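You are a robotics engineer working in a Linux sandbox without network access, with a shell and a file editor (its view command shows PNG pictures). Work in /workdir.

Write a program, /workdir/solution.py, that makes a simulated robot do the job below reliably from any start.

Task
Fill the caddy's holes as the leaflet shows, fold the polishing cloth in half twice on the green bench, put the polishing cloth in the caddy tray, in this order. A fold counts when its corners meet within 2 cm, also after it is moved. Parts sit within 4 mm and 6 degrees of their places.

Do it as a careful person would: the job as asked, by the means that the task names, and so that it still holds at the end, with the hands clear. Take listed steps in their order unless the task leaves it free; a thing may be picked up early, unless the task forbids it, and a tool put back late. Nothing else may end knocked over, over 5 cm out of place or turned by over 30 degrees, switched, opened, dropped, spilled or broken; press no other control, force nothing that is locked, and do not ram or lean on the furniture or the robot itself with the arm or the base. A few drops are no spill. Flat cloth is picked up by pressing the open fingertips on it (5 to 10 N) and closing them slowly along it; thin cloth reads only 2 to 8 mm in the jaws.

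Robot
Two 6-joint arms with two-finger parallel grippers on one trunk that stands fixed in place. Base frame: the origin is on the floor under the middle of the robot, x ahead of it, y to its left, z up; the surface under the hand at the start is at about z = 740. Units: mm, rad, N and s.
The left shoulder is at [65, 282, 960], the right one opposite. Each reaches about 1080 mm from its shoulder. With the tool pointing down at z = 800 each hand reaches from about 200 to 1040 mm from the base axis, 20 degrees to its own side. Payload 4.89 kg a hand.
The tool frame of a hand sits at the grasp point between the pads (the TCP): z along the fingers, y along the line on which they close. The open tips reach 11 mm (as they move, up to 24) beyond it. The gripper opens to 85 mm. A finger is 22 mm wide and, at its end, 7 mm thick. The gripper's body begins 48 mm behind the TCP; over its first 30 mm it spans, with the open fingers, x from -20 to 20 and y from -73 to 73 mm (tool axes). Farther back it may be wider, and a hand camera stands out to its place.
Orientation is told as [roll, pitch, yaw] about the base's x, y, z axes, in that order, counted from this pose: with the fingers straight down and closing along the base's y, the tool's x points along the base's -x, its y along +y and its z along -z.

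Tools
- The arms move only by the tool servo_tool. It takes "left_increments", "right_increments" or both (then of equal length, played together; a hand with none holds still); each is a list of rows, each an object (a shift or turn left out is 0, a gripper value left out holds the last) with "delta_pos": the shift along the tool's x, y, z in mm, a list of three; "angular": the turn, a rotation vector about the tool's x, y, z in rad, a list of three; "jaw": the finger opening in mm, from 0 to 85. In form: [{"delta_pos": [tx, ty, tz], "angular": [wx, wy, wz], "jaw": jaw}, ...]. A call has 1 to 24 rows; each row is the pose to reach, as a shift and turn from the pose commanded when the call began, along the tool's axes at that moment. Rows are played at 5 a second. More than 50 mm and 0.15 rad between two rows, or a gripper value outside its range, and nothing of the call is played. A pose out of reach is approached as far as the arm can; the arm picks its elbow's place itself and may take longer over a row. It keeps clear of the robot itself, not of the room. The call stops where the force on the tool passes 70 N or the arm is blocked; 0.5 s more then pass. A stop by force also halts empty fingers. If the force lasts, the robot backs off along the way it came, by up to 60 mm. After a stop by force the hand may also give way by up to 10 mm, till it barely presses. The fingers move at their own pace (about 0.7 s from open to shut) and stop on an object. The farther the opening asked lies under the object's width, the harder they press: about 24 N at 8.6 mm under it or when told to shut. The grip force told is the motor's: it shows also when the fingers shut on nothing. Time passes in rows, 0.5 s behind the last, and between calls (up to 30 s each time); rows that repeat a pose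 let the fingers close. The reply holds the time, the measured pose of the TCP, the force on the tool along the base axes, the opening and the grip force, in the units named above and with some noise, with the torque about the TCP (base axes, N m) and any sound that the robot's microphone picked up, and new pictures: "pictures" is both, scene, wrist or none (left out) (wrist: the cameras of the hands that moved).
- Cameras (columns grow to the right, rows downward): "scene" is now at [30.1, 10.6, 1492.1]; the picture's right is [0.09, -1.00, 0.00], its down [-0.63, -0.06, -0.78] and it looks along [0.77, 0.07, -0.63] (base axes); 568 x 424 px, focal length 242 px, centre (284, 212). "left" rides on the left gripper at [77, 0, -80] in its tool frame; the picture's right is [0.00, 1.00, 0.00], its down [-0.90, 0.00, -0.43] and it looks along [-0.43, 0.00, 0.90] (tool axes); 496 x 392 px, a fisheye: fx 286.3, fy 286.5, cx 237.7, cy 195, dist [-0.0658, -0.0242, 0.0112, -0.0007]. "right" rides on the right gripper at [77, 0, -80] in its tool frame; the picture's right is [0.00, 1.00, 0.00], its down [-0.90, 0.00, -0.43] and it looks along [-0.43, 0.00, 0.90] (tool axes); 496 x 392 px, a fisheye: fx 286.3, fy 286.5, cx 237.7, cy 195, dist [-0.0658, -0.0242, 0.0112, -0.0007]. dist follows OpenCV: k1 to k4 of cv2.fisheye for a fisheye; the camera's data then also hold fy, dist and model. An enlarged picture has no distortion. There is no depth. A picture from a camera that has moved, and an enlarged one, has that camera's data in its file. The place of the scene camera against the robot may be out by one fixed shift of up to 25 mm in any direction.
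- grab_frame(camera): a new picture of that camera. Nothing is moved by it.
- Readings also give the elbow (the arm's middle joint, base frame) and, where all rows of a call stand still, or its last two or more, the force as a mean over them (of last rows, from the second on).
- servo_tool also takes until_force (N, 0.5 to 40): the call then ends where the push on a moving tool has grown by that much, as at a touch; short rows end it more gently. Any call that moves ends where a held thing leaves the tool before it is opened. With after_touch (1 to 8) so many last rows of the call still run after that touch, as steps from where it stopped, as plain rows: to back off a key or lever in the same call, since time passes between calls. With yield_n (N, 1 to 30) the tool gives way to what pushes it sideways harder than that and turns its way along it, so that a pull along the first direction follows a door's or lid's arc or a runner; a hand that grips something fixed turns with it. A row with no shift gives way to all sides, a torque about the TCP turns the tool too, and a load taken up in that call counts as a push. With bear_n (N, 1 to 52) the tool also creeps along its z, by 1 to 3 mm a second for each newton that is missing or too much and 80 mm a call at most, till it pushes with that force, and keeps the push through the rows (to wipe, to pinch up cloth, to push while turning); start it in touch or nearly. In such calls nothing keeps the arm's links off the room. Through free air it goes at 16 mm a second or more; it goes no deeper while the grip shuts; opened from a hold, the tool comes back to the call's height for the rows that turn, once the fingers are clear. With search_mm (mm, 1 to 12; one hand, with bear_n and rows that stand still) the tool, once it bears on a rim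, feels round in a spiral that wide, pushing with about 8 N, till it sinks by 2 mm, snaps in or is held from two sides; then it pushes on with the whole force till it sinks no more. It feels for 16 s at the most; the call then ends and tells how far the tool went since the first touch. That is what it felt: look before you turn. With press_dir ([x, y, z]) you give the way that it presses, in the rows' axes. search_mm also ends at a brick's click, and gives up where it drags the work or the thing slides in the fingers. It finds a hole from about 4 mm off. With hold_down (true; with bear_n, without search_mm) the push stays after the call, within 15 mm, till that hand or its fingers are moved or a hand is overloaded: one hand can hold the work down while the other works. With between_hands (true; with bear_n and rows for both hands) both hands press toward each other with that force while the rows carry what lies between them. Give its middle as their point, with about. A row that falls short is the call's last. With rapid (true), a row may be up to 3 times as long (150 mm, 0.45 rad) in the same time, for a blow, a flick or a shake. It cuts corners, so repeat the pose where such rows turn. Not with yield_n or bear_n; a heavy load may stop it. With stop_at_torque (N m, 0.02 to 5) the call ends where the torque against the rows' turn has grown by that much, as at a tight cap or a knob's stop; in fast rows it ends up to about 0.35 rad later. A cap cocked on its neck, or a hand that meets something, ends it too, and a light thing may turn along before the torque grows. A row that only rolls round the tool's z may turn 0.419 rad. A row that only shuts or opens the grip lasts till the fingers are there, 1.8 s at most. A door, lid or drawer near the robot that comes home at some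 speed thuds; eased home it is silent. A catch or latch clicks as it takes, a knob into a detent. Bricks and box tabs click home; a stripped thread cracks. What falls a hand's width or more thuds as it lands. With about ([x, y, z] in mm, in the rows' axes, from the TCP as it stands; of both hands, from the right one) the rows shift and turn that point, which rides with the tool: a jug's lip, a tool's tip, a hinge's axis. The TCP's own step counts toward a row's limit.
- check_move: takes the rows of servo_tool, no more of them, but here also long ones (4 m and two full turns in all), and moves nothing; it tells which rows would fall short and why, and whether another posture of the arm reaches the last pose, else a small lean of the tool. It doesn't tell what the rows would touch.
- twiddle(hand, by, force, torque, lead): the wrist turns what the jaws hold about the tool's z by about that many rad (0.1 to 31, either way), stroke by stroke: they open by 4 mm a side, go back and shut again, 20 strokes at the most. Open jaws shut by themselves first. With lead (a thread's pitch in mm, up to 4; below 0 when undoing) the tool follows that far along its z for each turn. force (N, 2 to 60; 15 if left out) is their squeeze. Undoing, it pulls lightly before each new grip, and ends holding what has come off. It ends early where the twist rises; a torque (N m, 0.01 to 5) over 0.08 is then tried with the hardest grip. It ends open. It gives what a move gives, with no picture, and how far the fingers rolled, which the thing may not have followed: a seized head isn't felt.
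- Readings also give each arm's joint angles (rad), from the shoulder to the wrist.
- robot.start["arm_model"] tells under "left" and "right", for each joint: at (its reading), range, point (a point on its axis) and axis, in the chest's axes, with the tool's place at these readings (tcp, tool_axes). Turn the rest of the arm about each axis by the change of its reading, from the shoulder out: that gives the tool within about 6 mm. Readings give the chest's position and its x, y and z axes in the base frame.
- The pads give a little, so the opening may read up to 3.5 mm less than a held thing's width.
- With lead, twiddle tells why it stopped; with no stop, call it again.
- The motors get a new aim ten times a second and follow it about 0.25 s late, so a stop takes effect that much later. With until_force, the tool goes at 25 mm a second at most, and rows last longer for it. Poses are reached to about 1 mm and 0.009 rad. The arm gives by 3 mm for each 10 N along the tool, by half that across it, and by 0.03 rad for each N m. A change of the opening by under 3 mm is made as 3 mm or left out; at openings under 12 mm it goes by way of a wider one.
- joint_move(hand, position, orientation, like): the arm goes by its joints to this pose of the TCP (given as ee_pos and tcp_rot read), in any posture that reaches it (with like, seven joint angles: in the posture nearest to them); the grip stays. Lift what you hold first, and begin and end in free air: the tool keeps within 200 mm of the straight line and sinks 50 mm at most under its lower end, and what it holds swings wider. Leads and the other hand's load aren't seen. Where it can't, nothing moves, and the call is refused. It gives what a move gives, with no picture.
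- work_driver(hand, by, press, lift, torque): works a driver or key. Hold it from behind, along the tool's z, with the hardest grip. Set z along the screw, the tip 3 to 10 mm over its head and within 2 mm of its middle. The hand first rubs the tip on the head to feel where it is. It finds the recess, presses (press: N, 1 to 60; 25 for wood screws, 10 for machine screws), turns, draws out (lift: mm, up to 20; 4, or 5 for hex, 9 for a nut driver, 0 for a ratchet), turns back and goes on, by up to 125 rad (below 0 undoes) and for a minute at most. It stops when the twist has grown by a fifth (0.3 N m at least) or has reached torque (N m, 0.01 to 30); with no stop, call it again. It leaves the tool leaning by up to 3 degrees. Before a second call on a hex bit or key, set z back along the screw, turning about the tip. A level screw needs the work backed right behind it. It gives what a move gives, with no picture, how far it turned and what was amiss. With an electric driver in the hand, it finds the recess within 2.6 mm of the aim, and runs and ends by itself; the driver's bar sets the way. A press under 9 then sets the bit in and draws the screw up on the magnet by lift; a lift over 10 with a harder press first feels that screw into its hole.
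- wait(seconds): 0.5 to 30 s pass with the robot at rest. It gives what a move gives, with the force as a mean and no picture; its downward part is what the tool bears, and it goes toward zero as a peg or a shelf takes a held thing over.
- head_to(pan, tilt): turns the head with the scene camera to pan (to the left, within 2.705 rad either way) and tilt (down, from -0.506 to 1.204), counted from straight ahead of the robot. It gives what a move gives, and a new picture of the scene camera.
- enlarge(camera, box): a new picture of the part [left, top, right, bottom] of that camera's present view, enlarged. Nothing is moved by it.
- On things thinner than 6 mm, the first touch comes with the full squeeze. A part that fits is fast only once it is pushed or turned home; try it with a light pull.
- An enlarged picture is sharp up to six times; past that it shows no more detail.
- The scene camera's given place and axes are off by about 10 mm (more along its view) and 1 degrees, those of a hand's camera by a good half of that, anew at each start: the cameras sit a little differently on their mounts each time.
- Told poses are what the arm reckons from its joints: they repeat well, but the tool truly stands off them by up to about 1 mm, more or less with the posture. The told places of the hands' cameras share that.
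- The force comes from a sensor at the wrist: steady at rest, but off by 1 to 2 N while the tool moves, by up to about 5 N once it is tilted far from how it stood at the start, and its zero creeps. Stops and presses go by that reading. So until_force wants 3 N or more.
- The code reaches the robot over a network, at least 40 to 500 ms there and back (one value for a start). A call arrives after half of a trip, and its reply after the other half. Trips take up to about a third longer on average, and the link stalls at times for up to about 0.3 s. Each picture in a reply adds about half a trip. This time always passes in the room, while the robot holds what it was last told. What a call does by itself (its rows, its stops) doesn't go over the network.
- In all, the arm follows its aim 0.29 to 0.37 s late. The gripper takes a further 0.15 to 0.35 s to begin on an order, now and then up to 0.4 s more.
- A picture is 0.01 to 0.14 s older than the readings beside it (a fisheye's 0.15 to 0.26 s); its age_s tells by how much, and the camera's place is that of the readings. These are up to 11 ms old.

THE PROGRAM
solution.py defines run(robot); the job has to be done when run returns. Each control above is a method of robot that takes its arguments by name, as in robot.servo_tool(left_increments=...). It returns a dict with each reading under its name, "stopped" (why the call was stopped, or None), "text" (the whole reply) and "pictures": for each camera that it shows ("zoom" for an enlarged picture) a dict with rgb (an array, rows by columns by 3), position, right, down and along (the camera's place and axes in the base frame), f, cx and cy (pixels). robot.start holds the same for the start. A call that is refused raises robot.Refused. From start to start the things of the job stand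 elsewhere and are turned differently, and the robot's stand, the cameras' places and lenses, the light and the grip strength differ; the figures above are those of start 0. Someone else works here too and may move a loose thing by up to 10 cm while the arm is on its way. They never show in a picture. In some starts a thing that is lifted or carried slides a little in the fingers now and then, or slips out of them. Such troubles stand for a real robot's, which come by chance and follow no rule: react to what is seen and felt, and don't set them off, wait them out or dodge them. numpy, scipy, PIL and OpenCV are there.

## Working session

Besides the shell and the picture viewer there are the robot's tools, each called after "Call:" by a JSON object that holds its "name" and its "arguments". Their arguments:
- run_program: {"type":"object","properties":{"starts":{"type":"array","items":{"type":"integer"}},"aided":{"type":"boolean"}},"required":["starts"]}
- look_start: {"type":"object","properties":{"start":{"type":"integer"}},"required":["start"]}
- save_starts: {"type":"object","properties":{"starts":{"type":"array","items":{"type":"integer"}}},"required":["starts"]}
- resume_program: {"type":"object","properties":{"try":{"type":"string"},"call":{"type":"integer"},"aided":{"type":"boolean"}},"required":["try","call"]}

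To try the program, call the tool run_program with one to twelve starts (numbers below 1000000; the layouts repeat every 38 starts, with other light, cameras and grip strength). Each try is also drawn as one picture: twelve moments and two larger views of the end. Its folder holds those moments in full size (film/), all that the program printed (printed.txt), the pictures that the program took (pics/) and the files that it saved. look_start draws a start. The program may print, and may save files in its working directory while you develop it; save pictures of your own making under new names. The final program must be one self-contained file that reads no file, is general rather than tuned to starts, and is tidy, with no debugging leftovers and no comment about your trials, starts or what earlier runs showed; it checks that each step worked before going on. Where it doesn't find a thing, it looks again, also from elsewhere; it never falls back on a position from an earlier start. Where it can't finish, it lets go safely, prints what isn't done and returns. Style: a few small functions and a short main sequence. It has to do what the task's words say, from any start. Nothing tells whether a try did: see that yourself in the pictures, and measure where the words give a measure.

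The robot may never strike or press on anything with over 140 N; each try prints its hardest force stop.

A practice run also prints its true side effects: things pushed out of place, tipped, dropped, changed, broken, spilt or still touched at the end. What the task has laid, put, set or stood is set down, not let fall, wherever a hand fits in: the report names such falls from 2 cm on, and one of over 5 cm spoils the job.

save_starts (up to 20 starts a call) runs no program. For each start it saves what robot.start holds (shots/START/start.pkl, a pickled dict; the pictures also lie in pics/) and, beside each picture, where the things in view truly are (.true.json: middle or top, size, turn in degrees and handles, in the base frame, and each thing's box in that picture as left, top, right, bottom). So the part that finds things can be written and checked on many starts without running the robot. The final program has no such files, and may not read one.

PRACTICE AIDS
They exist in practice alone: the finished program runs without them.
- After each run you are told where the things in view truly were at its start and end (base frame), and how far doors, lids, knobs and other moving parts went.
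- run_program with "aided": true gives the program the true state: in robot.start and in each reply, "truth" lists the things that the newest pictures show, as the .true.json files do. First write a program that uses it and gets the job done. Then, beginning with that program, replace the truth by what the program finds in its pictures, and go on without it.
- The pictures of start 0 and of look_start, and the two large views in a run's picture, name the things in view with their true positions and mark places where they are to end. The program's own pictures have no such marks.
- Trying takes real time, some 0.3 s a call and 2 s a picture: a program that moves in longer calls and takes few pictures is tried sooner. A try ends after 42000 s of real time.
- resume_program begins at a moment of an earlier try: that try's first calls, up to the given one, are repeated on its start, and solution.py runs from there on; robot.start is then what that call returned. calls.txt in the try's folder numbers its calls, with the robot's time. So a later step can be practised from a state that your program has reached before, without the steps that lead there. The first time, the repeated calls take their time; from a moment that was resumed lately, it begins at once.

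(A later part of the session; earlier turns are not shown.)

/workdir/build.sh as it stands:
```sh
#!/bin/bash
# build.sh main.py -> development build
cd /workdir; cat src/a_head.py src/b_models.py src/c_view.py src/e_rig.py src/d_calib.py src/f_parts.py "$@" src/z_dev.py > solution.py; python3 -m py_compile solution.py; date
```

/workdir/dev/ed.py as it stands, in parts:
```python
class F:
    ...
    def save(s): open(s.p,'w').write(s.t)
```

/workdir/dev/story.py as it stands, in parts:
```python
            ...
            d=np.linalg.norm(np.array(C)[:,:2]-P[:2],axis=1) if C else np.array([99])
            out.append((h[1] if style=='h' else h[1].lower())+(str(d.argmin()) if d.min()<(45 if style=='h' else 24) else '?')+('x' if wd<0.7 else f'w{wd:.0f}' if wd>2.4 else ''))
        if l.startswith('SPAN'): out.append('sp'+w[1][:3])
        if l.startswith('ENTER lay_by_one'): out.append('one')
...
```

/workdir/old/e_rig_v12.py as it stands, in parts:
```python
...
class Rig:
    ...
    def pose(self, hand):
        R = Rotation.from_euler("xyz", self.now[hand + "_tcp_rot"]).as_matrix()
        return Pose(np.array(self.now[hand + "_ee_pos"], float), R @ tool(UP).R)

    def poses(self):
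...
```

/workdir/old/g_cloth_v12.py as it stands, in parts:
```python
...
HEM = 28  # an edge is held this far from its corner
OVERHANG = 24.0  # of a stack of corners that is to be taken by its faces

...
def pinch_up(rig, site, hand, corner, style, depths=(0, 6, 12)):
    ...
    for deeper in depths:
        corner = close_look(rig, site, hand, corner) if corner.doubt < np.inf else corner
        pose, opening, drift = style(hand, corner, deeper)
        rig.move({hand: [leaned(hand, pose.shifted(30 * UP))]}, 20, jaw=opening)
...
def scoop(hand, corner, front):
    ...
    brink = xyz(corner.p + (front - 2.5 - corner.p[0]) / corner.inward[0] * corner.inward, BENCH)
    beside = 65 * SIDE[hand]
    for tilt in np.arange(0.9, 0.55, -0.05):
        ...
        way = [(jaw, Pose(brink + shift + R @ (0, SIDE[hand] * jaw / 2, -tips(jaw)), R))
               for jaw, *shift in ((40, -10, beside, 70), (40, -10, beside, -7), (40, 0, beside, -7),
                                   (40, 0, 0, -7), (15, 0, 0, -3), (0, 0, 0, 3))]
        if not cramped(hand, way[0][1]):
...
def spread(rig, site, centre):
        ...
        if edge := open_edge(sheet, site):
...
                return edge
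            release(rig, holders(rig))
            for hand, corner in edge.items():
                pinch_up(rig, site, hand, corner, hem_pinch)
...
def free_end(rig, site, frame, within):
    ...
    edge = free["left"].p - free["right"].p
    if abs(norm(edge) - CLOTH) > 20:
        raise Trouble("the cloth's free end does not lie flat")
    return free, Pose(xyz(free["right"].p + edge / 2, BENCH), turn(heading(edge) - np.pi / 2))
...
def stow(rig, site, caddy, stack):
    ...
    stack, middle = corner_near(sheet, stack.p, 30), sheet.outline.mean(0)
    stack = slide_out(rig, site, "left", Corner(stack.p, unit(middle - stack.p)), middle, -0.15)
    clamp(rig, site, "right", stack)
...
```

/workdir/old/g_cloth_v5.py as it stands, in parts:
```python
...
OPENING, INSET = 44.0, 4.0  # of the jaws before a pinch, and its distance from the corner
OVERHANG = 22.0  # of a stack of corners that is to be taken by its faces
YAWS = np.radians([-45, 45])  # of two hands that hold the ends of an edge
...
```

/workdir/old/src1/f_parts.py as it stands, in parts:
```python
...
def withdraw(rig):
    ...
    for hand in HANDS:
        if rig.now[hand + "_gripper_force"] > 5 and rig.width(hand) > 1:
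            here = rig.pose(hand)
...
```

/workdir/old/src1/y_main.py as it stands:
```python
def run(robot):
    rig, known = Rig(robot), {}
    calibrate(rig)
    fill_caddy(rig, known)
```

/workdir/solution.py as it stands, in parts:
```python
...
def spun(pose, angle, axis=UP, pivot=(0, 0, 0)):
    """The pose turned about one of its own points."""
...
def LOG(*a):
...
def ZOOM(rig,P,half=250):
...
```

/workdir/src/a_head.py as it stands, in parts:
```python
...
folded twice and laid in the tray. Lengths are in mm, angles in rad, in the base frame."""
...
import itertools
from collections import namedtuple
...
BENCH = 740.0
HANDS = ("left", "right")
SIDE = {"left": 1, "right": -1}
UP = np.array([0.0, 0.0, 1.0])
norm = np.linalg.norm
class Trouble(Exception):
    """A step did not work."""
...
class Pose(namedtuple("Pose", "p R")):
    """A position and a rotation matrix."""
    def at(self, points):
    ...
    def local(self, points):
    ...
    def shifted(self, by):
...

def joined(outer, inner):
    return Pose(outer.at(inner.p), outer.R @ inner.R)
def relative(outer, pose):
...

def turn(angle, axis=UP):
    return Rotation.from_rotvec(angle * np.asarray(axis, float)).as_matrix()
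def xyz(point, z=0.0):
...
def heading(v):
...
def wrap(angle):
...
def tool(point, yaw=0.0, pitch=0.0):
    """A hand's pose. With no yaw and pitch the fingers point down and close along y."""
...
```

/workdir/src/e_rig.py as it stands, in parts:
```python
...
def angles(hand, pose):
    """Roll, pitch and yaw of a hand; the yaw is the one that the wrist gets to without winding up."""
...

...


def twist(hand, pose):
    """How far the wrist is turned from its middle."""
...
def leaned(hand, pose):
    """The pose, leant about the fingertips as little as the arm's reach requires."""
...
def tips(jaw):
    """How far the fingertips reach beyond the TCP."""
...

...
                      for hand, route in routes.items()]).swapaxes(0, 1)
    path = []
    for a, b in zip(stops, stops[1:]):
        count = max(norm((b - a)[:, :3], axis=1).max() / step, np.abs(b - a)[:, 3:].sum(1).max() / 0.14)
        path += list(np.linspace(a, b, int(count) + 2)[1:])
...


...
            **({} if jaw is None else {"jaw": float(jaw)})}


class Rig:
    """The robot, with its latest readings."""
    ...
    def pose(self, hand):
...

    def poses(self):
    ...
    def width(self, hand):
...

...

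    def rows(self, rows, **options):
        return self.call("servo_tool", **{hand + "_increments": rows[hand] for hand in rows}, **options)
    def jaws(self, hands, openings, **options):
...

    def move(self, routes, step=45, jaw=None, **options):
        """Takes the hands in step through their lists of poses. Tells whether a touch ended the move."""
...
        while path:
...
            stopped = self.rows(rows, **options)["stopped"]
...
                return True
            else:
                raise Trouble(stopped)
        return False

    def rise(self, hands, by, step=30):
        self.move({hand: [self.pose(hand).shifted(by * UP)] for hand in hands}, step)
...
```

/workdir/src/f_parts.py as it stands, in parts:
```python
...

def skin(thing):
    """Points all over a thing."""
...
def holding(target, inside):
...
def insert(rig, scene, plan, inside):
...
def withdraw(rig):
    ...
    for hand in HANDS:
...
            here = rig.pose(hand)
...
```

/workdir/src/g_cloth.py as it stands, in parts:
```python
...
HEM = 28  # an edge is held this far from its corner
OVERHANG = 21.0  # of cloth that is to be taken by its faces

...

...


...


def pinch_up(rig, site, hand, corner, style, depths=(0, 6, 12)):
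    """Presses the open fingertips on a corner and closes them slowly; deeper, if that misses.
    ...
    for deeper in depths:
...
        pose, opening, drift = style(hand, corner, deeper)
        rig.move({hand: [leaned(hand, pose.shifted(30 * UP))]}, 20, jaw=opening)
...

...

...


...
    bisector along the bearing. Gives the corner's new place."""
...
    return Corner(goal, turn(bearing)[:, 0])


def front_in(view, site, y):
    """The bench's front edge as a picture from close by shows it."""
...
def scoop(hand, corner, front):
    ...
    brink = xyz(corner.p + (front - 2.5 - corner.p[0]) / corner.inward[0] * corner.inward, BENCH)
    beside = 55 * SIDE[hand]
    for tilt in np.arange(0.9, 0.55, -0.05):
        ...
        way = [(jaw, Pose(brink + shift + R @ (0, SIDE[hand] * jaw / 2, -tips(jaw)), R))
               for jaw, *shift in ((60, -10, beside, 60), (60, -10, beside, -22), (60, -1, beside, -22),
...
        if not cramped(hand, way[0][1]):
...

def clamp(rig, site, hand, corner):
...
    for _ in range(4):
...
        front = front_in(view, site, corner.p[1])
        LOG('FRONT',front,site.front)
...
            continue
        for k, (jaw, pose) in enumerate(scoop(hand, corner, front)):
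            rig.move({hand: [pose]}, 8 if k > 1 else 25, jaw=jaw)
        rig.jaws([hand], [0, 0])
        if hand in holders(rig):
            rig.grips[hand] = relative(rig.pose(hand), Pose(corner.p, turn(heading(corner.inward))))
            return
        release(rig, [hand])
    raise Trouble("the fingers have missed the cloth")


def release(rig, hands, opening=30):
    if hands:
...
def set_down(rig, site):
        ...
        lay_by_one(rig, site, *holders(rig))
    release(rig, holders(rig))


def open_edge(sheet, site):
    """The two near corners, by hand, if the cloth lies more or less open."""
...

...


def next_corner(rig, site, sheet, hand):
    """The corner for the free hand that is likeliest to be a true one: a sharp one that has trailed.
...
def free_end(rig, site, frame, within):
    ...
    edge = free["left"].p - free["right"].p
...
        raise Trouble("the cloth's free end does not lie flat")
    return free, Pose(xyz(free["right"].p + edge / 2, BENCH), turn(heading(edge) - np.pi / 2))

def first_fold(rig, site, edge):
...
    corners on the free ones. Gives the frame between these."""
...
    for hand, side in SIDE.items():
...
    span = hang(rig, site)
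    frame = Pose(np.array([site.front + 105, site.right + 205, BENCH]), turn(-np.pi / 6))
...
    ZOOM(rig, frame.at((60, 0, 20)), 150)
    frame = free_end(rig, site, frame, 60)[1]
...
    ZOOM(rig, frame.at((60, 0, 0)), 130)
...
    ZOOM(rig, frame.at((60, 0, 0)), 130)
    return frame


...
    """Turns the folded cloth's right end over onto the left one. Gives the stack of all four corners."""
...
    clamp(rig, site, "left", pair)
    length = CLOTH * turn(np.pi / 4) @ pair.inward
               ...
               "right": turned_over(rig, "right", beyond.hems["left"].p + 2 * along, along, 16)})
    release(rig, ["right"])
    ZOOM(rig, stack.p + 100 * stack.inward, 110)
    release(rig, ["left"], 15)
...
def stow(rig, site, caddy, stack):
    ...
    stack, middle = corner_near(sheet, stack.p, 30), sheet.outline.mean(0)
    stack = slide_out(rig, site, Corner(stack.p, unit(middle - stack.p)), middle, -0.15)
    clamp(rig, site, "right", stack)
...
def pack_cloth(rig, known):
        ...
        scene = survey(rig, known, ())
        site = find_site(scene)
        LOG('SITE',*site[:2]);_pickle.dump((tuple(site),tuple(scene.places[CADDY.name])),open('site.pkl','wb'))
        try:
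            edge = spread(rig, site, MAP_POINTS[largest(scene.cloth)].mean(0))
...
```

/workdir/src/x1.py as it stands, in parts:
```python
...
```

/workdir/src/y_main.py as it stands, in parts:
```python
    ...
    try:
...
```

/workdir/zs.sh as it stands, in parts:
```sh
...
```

View /workdir/view/a.png

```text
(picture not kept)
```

```bash
cd /workdir && cp src/g_cloth.py old/g_cloth_v12.py && cp src/e_rig.py old/e_rig_v12.py && cat > /tmp/e.py <<'EOF'
import sys;sys.path.insert(0,'dev');from ed import F
f=F('e_rig.py')
f.rep('''    def rows(self, rows''','''    def holds(self, hand):
        return self.now[hand + "_gripper_force"] > 5 and self.width(hand) > 0.7

    def rows(self, rows''')
f.span('    def move(self','    def rise(','''    def move(self, routes, step=45, jaw=None, **options):
        """Takes the hands in step through their lists of poses. Tells whether a touch ended the move."""
        empty = jaw is not None or not any(map(self.holds, routes))
        bases = self.poses()
        path = steps({hand: [bases[hand], *route] for hand, route in routes.items()}, step)
        while path:
            leg = path[:24]
            rows = {hand: [row(bases[hand], stop[hand], jaw) for stop in leg] for hand in routes}
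            stopped = self.rows(rows, **options)["stopped"]
            if not stopped:
                bases, path = leg[-1], path[24:]
            elif empty and "left the tool" in stopped:  # cloth has slid off an open finger
                bases = self.poses()
                done = np.argmin([sum(norm(stop[hand].p - bases[hand].p) for hand in routes) for stop in leg])
                path = path[max(done, 1):]
            elif "until_force" in options:
                return True
            else:
                raise Trouble(stopped)
        return False

''')
f.rep('''class Rig:''','''def steps(routes, step):
    """The hands' poses at short, common steps along their routes."""
    stops = np.array([[np.r_[pose.p, angles(hand, pose)] for pose in route]
                      for hand, route in routes.items()]).swapaxes(0, 1)
    path = []
    for a, b in zip(stops, stops[1:]):
        count = max(norm((b - a)[:, :3], axis=1).max() / step, np.abs(b - a)[:, 3:].sum(1).max() / 0.14)
        path += list(np.linspace(a, b, int(count) + 2)[1:])
    return [{hand: Pose(q[:3], orientation(q[3:])) for hand, q in zip(routes, stop)} for stop in path]


def row(base, pose, jaw):
    change = relative(base, pose)
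    return {"delta_pos": change.p.tolist(), "angular": Rotation.from_matrix(change.R).as_rotvec().tolist(),
            **({} if jaw is None else {"jaw": float(jaw)})}


class Rig:''')
f.rep('''        R = Rotation.from_euler("xyz", self.now[hand + "_tcp_rot"]).as_matrix()
        return Pose(np.array(self.now[hand + "_ee_pos"], float), R @ tool(UP).R)
''','''        return Pose(np.array(self.now[hand + "_ee_pos"], float), orientation(self.now[hand + "_tcp_rot"]))
''')
f.rep('''def twist(''','''def orientation(roll_pitch_yaw):
    return Rotation.from_euler("xyz", roll_pitch_yaw).as_matrix() @ tool(UP).R


def twist(''')
f.save()
f=F('f_parts.py')
geo=f.t[f.t.index('def joined('):f.t.index('def skin(')]
f.rep(geo,'').rep('''if rig.now[hand + "_gripper_force"] > 5 and rig.width(hand) > 1:''','if rig.holds(hand):').save()
F('a_head.py').rep('def turn(',geo+'def turn(').save()

f=F('g_cloth.py')
f.rep('OVERHANG = 24.0  # of a stack of corners that','OVERHANG = 21.0  # of cloth that')
f.span('def close_look(','def pinch_up(','''def hover(rig, routes, step=45, jaw=None):
    """Takes hands through two poses each, while any other empty hand gets out of the way."""
    rig.move({**{hand: route * 2 for hand, route in aside(rig).items()}, **routes}, step, jaw)


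def close_look(rig, hand, corner):
    """A picture from right over a corner."""
    hover(rig, {hand: [leaned(hand, behind(corner, 45, height)) for height in (170, 85)]})
    return rig.view(hand)


''')
f.rep('''        corner = close_look(rig, site, hand, corner) if corner.doubt < np.inf else corner
''','''        with contextlib.suppress(Trouble):  # a corner that stands up may not show as one from here
            corner = corner_in(close_look(rig, hand, corner), site, corner.p, 30)
''')
f.span('def slide_out(','def front_in(','''def slide(rig, spots, point, goal, angle=0.0):
    """Presses open fingertips on these spots of the cloth, turns it and slides one of its points to the goal."""
    def over(*heights):
        return {hand: [leaned(hand, tool(xyz(spot, BENCH + z + tips(60)), -angle / 2)) for z in heights]
                for hand, spot in spots.items()}

    hover(rig, over(90, 25), 30, 60)
    rig.move(over(0), 3, until_force=4)
    rig.rows({hand: [{}] * 8 for hand in spots}, bear_n=5)
    rig.move({hand: [spun(here, angle, UP, here.local(point)).shifted(xyz(goal - point))]
              for hand, here in rig.poses().items() if hand in spots}, 7, bear_n=5)
    rig.rise(spots, 80)


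def slide_out(rig, site, corner, middle, bearing):
    """Turns and slides the folded cloth till the corner juts out over the bench's edge, with its
    bisector along the bearing. Gives the corner's new place."""
    goal = np.array([site.front - OVERHANG, site.right + 100, BENCH])
    slide(rig, {"left": middle}, corner.p, goal, wrap(bearing - heading(corner.inward) - 1) + 1)
    return Corner(goal, turn(bearing)[:, 0])


''')
f.rep('beside = 65 *','beside = 55 *')
f.rep('''((40, -10, beside, 70), (40, -10, beside, -7), (40, 0, beside, -7),
                                   (40, 0, 0, -7), (15, 0, 0, -3), (0, 0, 0, 3))]''','''((60, -10, beside, 60), (60, -10, beside, -22), (60, -1, beside, -22),
                                   (60, -1, 0, -22), (15, 0, 0, -3), (0, 0, 0, 3))]''')
f.span('def clamp(','def release(','''def clamp(rig, site, hand, corner):
    """Takes a corner, or a stack of them, by its faces where it juts out over the bench's edge."""
    for _ in range(4):
        view = close_look(rig, hand, corner)
        corner = corner._replace(p=corner_in(view, site, corner.p, 30).p)
        front = front_in(view, site, corner.p[1])
        LOG('FRONT',front,site.front)
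        if abs(front - OVERHANG - corner.p[0]) > 6:
            goal = np.r_[front - OVERHANG, corner.p[1:]]
            slide(rig, {hand: corner.p + 90 * corner.inward}, corner.p, goal)
            corner = corner._replace(p=goal)
            continue
        for k, (jaw, pose) in enumerate(scoop(hand, corner, front)):
            rig.move({hand: [pose]}, 8 if k > 1 else 25, jaw=jaw)
        rig.jaws([hand], [0, 0])
        if hand in holders(rig):
            rig.grips[hand] = relative(rig.pose(hand), Pose(corner.p, turn(heading(corner.inward))))
            return
        release(rig, [hand])
    raise Trouble("the fingers have missed the cloth")


''')
f.span('def first_fold(','def second_fold(','''def first_fold(rig, site, edge):
    """Hangs the cloth by its near edge, draws half of it onto the bench, aslant, and lays the held
    corners on the free ones. Gives these."""
    left, right, goal = edge["left"].p, edge["right"].p, np.array([site.front - OVERHANG, site.right + 170, BENCH])
    slide(rig, {hand: corner.p + 80 * corner.inward for hand, corner in edge.items()}, (left + right) / 2, goal,
          np.pi / 2 - heading(left - right))
    for hand, side in SIDE.items():
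        clamp(rig, site, hand, Corner(goal + (0, side * CLOTH / 2, 0), turn(-side * np.pi / 4)[:, 0]))
    ZOOM(rig, goal + (100, 0, 0), 170)
    span = hang(rig, site)
    frame = Pose(np.array([site.front + 105, site.right + 205, BENCH]), turn(-np.pi / 6))
    walk(rig, frame, span, ((-235, CLOTH + 15), (-235, 210), (105, 210), (195, 125), (120, 115), (85, 80)), 25)
    ZOOM(rig, frame.at((60, 0, 20)), 150)
    frame = free_end(rig, site, frame, 60)[1]
    walk(rig, frame, span, [(55, 45)], 15)
    free, frame = free_end(rig, site, frame, 25)
    rig.move({hand: [leaned(hand, holding(Pose(free[hand].p + frame.R @ (x, 0, z), frame.R @ turn(-side * np.pi / 4)),
                                          rig.grips[hand])) for x, z in ((20, 35), (6, 14))]
              for hand, side in SIDE.items()}, 12)
    ZOOM(rig, frame.at((60, 0, 0)), 130)
    release(rig, HANDS, 15)
    ZOOM(rig, frame.at((60, 0, 0)), 130)
    return frame


''')
f.rep('corners on the free ones. Gives these.','corners on the free ones. Gives the frame between these.')
f.span('def second_fold(','    clamp(rig, site, "left", pair)','''def second_fold(rig, site, frame):
    """Turns the folded cloth's right end over onto the left one. Gives the stack of all four corners."""
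    sheet = see_folded(rig, site, "left", frame.at((CLOTH / 4, 0, 0)), 1)
    pair = corner_near(sheet, frame.at((0, -CLOTH / 2, 0)), 30)._replace(inward=frame.R @ turn(np.pi / 4)[:, 0])
    pair = slide_out(rig, site, pair, sheet.outline.mean(0), 0.26)
''')
f.rep('slide_out(rig, site, "left", Corner(stack.p','slide_out(rig, site, Corner(stack.p')
f.rep('''            if not holders(rig) and is_oblong(sheet, 1, 1) and sheet.cover > 0.9:
                return edge
            release(rig, holders(rig))
''','''            release(rig, holders(rig))
            if sheet.cover > 0.8 and is_neat(edge):
                return edge
''')
f.rep('''def next_corner(''','''def is_neat(edge):
    """Whether an edge lies at its full length, between two flat corners."""
    LOG('NEAT',norm(edge["left"].p - edge["right"].p),*[c.doubt for c in edge.values()])
    return (abs(norm(edge["left"].p - edge["right"].p) - CLOTH + 5) < 12
            and max(corner.doubt for corner in edge.values()) < 30)


def next_corner(''')
f.rep('''    if abs(norm(edge) - CLOTH) > 20:
''','''    if not is_neat(free):
''')
f.save()
F('a_head.py').rep('import itertools','import contextlib\nimport itertools').save()
EOF
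python3 /tmp/e.py && ./build.sh src/g_cloth.py src/x_base.py src/x1.py; python3 -m pyflakes solution.py 2>/dev/null | head
```

```text
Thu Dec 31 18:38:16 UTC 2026
```

Call:
{"name": "resume_program", "arguments": {"try": "050_start0", "call": 161, "aided": true}}

```text
start 0: the program ran to its end; ended at 593 s after 102 calls; force stops 0; side effects: none; picture: runs/062_start0/film.png
truly, at the start (base frame, mm): polishing caddy middle [767.0, -276.0, 754.0], turned -172.0 degrees; shellac bottle middle [718.0, -39.0, 798.0], turned -84.0 degrees; oil dropper middle [851.0, 420.0, 791.0], turned -8.0 degrees; beeswax jar middle [902.0, 326.0, 767.0], turned -168.0 degrees; cork block middle [847.0, 226.0, 762.0], turned -57.0 degrees; polishing cloth middle [637.0, 325.0, 760.0], its own corners [[568.0, 421.0, 741.0], [669.0, 353.0, 741.0], [614.0, 224.0, 741.0], [697.0, 249.0, 746.0]], 18% lying open; green bench top [878.0, 80.0, 740.0], turned -90.0 degrees; caddy tray top [761.0, -238.0, 746.0], turned -172.0 degrees
truly, at the end (base frame, mm): polishing caddy middle [767.0, -276.0, 754.0], turned -172.0 degrees; shellac bottle middle [860.0, -374.0, 804.0], turned -106.0 degrees; oil dropper middle [813.0, -380.0, 797.0], turned -79.0 degrees; beeswax jar middle [757.0, -387.0, 773.0], turned 140.0 degrees; cork block middle [699.0, -395.0, 768.0], turned -172.0 degrees; polishing cloth middle [753.0, -241.0, 750.0], its own corners [[819.0, -155.0, 756.0], [815.0, -165.0, 751.0], [820.0, -188.0, 750.0], [811.0, -174.0, 752.0]], 28% lying open; green bench top [878.0, 80.0, 740.0], turned -90.0 degrees; caddy tray top [761.0, -238.0, 746.0], turned -172.0 degrees
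real 626
```

```bash
cd /workdir && K='[szc]' ./zs.sh 6 200 | cut -c1-110 | tail -70
```

```text
062_start0
 875,195,61 | 652,204,41 | 635,-88,41 | 873,-3,53
#2 L2 [872 198 771] a- 871,193,57 | 652,204,41 | 635,-88,41 | 873,-4,53
#4 L14 [733 84 1172] aSHEET 0.85 (636,-87) d6 (652,203) d34 (901,-45) d45 (899,198) d45
#7 L9 [705 143 760] a- 871,193,57 | 651,204,41 | 635,-88,41 | 873,-4,53
#9 L22 [562 194 760] a 725,254,57 | 511,252,28 | 506,-39,38 | 739,57,53
#10 L3 [561 194 838] a 724,254,57 | 510,252,28 | 506,-39,37 | 738,57,53
#16 L7 [527 235 753] [ 724,254,57 | 511,248,28 | 506,-39,37 | 738,57,53
#17 L3 [511 235 758] [ 724,254,57 | 514,251,47 | 506,-39,37 | 738,57,53
#18 L1 [506 235 759] [ 724,254,57 | 510,251,57 | 506,-39,38 | 738,57,53
#20 R15 [537 -9.4 848] 724,254,57 | 509,251,57 | 506,-39,38 | 738,57,53
#26 R3 [510 -20 758] [ 724,254,57 | 509,251,57 | 508,-39,54 | 738,57,53
#27 R1 [505 -21 759] [ 724,254,57 | 509,251,57 | 509,-39,57 | 737,57,53
#31 L15 [552 223 1090] 569,252,801 | 553,239,1086 | 553,-46,1084 | 587,-20,92
 574,253,801 | 553,239,1086 | 553,-46,1085 | 590,-17,94
#33 L24 [658 270 973] 520,349,44 | 666,284,970 | 525,39,970 | 530,71,676
#34 L17 [767 208 843] 705,272,52 | 775,222,840 | 634,-23,840 | 561,26,44
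 705,272,52 | 775,222,840 | 634,-24,840 | 561,26,44
 705,272,52 | 775,222,840 | 634,-24,841 | 561,26,44
FREE [ -3.6 147   2. ] [  -2.4 -136.     2. ]
NEAT 283 0.75 28
#37 L4 [740 230 809] a 704,274,52 | 749,245,806 | 609,-2,805 | 561,26,44
 704,274,52 | 749,244,806 | 609,-2,805 | 561,26,44
FREE [ -0.6 140   2. ] [  -0.8 -140    2. ]
NEAT 281 13 21
#39 L10 [695 254 773] 703,275,52 | 705,267,71 | 568,24,72 | 561,26,44
 703,275,52 | 705,267,71 | 568,24,71 | 561,26,44
#41 L2 [695 254 773] [ 702,275,52 | 703,264,63 | 565,22,65 | 561,26,44
#42 L8 [671 268 894] [ 702,277,51 | 702,269,47 | 559,21,44 | 561,26,42
#44 L21 [711 107 1172]SHEET 0.5 (702,278) d4 (825,214) d11 (682,-52) d12 (560,20) d19
OBLONG 0.51 1.03 0.5 0.96
#49 L9 [639 130 761] a 651,294,48 | 652,285,45 | 508,34,44 | 510,39,42
#50 L3 [639 130 838] a 651,294,49 | 651,285,46 | 508,34,44 | 509,39,42
#57 L3 [512 39 757] [ 651,294,49 | 651,285,46 | 509,34,51 | 511,38,49
#58 L1 [506 40 760] [ 650,294,48 | 651,284,45 | 513,34,55 | 512,38,54
#60 R14 [604 102 1169] 650,294,48 | 651,284,45 | 512,34,55 | 512,39,54
 650,294,48 | 651,284,45 | 512,34,55 | 512,38,54
SHEET 0.49 (651,294) d3 (626,-36) d8 (772,228) d14 (526,23) d61 (519,56) d72
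OBLONG 0.5 1.03 0.49 0.95
#66 R15 [613 -3.9 766] 651,290,49 | 651,281,46 | 512,34,55 | 512,38,54
#67 R2 [612 -3.6 767] 651,290,49 | 651,281,46 | 512,34,55 | 512,38,54
#68 L24 [591 184 876] 654,292,50 | 654,283,46 | 598,181,872 | 596,181,872
#69 L18 [645 292 771] 653,294,50 | 657,285,46 | 652,289,66 | 651,289,67
 653,293,50 | 657,285,46 | 652,289,66 | 651,289,67
#71 R2 [735 218 779] [ 653,294,49 | 657,286,46 | 652,289,66 | 651,290,67
#72 R8 [721 224 896] [ 653,293,50 | 657,286,46 | 660,283,75 | 661,285,77
#74 L2 [645 293 771] [ 652,296,44 | 658,287,43 | 681,279,44 | 660,283,48
#75 L8 [631 316 892] [ 653,295,47 | 658,287,44 | 681,279,44 | 660,283,48
#77 L21 [725 185 1169]SHEET 0.27 (652,295) d2 (581,167) d10 (708,92) d29 (775,225) d57 (779,195) d92
OBLONG 0.52 0.55 0.27 0.95
#79 L14 [681 193 784] 653,295,47 | 658,287,44 | 681,279,45 | 660,283,49
#82 L24 [619 41 761] a 517,72,47 | 527,72,44 | 546,87,45 | 532,71,49
#83 L3 [611 22 761] a3 506,40,47 | 516,41,44 | 533,58,45 | 521,41,49
#84 L3 [611 21 840] a3 506,40,47 | 515,41,44 | 532,58,45 | 520,41,49
#91 R3 [510 37 757] [- 507,39,52 | 515,41,47 | 532,58,45 | 520,41,50
#92 R1 [506 36 760] [- 509,39,57 | 517,41,52 | 529,58,44 | 520,41,50
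#93 R2 [506 35 760] [-TRAY ((2.8),45,0,0.4,(14))
#94 R24 [671 -179 1103 676,-181,1100 | 678,-187,1093 | 697,-191,1082 | 679,-190,1090
#95 R7 [709 -298 1107] 712,-302,1104 | 710,-307,1095 | 721,-322,1084 | 709,-308,1092
 712,-302,1104 | 710,-307,1095 | 721,-322,1084 | 709,-309,1092
#97 R22 [807 -166 783] 811,-171,79 | 808,-176,71 | 818,-190,60 | 807,-177,68
#98 R2 [807 -167 783] 813,-167,76 | 811,-171,68 | 819,-188,54 | 810,-177,63
#99 R8 [814 -150 914] 819,-155,56 | 815,-165,51 | 820,-188,50 | 811,-174,52
#101 L9 [540 519 1119]SHEET 0.28 (820,-155) d4 (683,-325) d12 (676,-175) d14 (840,-295) d42 (814,-324)
STOWED 93
OBLONG 0.54 0.57 0.28 0.9
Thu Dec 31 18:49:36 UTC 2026
```

View /workdir/view/a.png

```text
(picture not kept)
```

```bash
cd /workdir && cat > /tmp/e.py <<'EOF'
import sys;sys.path.insert(0,'dev');from ed import F
f=F('g_cloth.py')
f.rep('''    release(rig, ["right"])
''','''    rig.jaws(["right"], [20, 20])
    rig.move({"right": [leaned("right", rig.pose("right").shifted(x * along + z * UP))
                        for x, z in ((20, 0), (45, 4), (45, 100))]}, 12, jaw=56)
''')
f.rep('''def slide_out(rig, site, corner, middle, bearing):''','''def slide_out(rig, site, corner, middle, bearing, overhang=OVERHANG):''')
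f.rep('''goal = np.array([site.front - OVERHANG, site.right + 100, BENCH])''','''goal = np.array([site.front - overhang, site.right + 100, BENCH])''')
f.rep('''    for _ in range(4):
        view = close_look''','''    overhang = site.front - corner.p[0]
    for _ in range(4):
        view = close_look''')
f.rep('''        if abs(front - OVERHANG - corner.p[0]) > 6:
            goal = np.r_[front - OVERHANG, corner.p[1:]]''','''        if abs(front - overhang - corner.p[0]) > 6:
            goal = np.r_[front - overhang, corner.p[1:]]''')
f.rep('middle, -0.15)','middle, -0.15, OVERHANG + 6)')
f.rep('OVERHANG = 21.0','OVERHANG = 22.0')
f.rep('''        site = find_site(scene)
''','''        site = find_site(scene)
        site = site._replace(front=front_in(rig.view("left"), site, site.right + 170))
''')
f.save()
s=open('dev/story.py').read()
s=s.replace("        if l.startswith('SPAN')","        if l.startswith('NEAT'): out.append('n({:.0f},{:.0f},{:.0f})'.format(*map(float,w[1:])))\n        if l.startswith('FRONT'): out.append('c')\n        if l.startswith('SPAN')")
s=s.replace("(45 if style=='h' else 24)","(60 if style=='h' else 24)")
open('dev/story.py','w').write(s)
EOF
python3 /tmp/e.py && ./build.sh src/g_cloth.py src/y_main.py; python3 -m pyflakes solution.py 2>/dev/null | head
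```

```text
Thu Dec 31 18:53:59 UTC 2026
```

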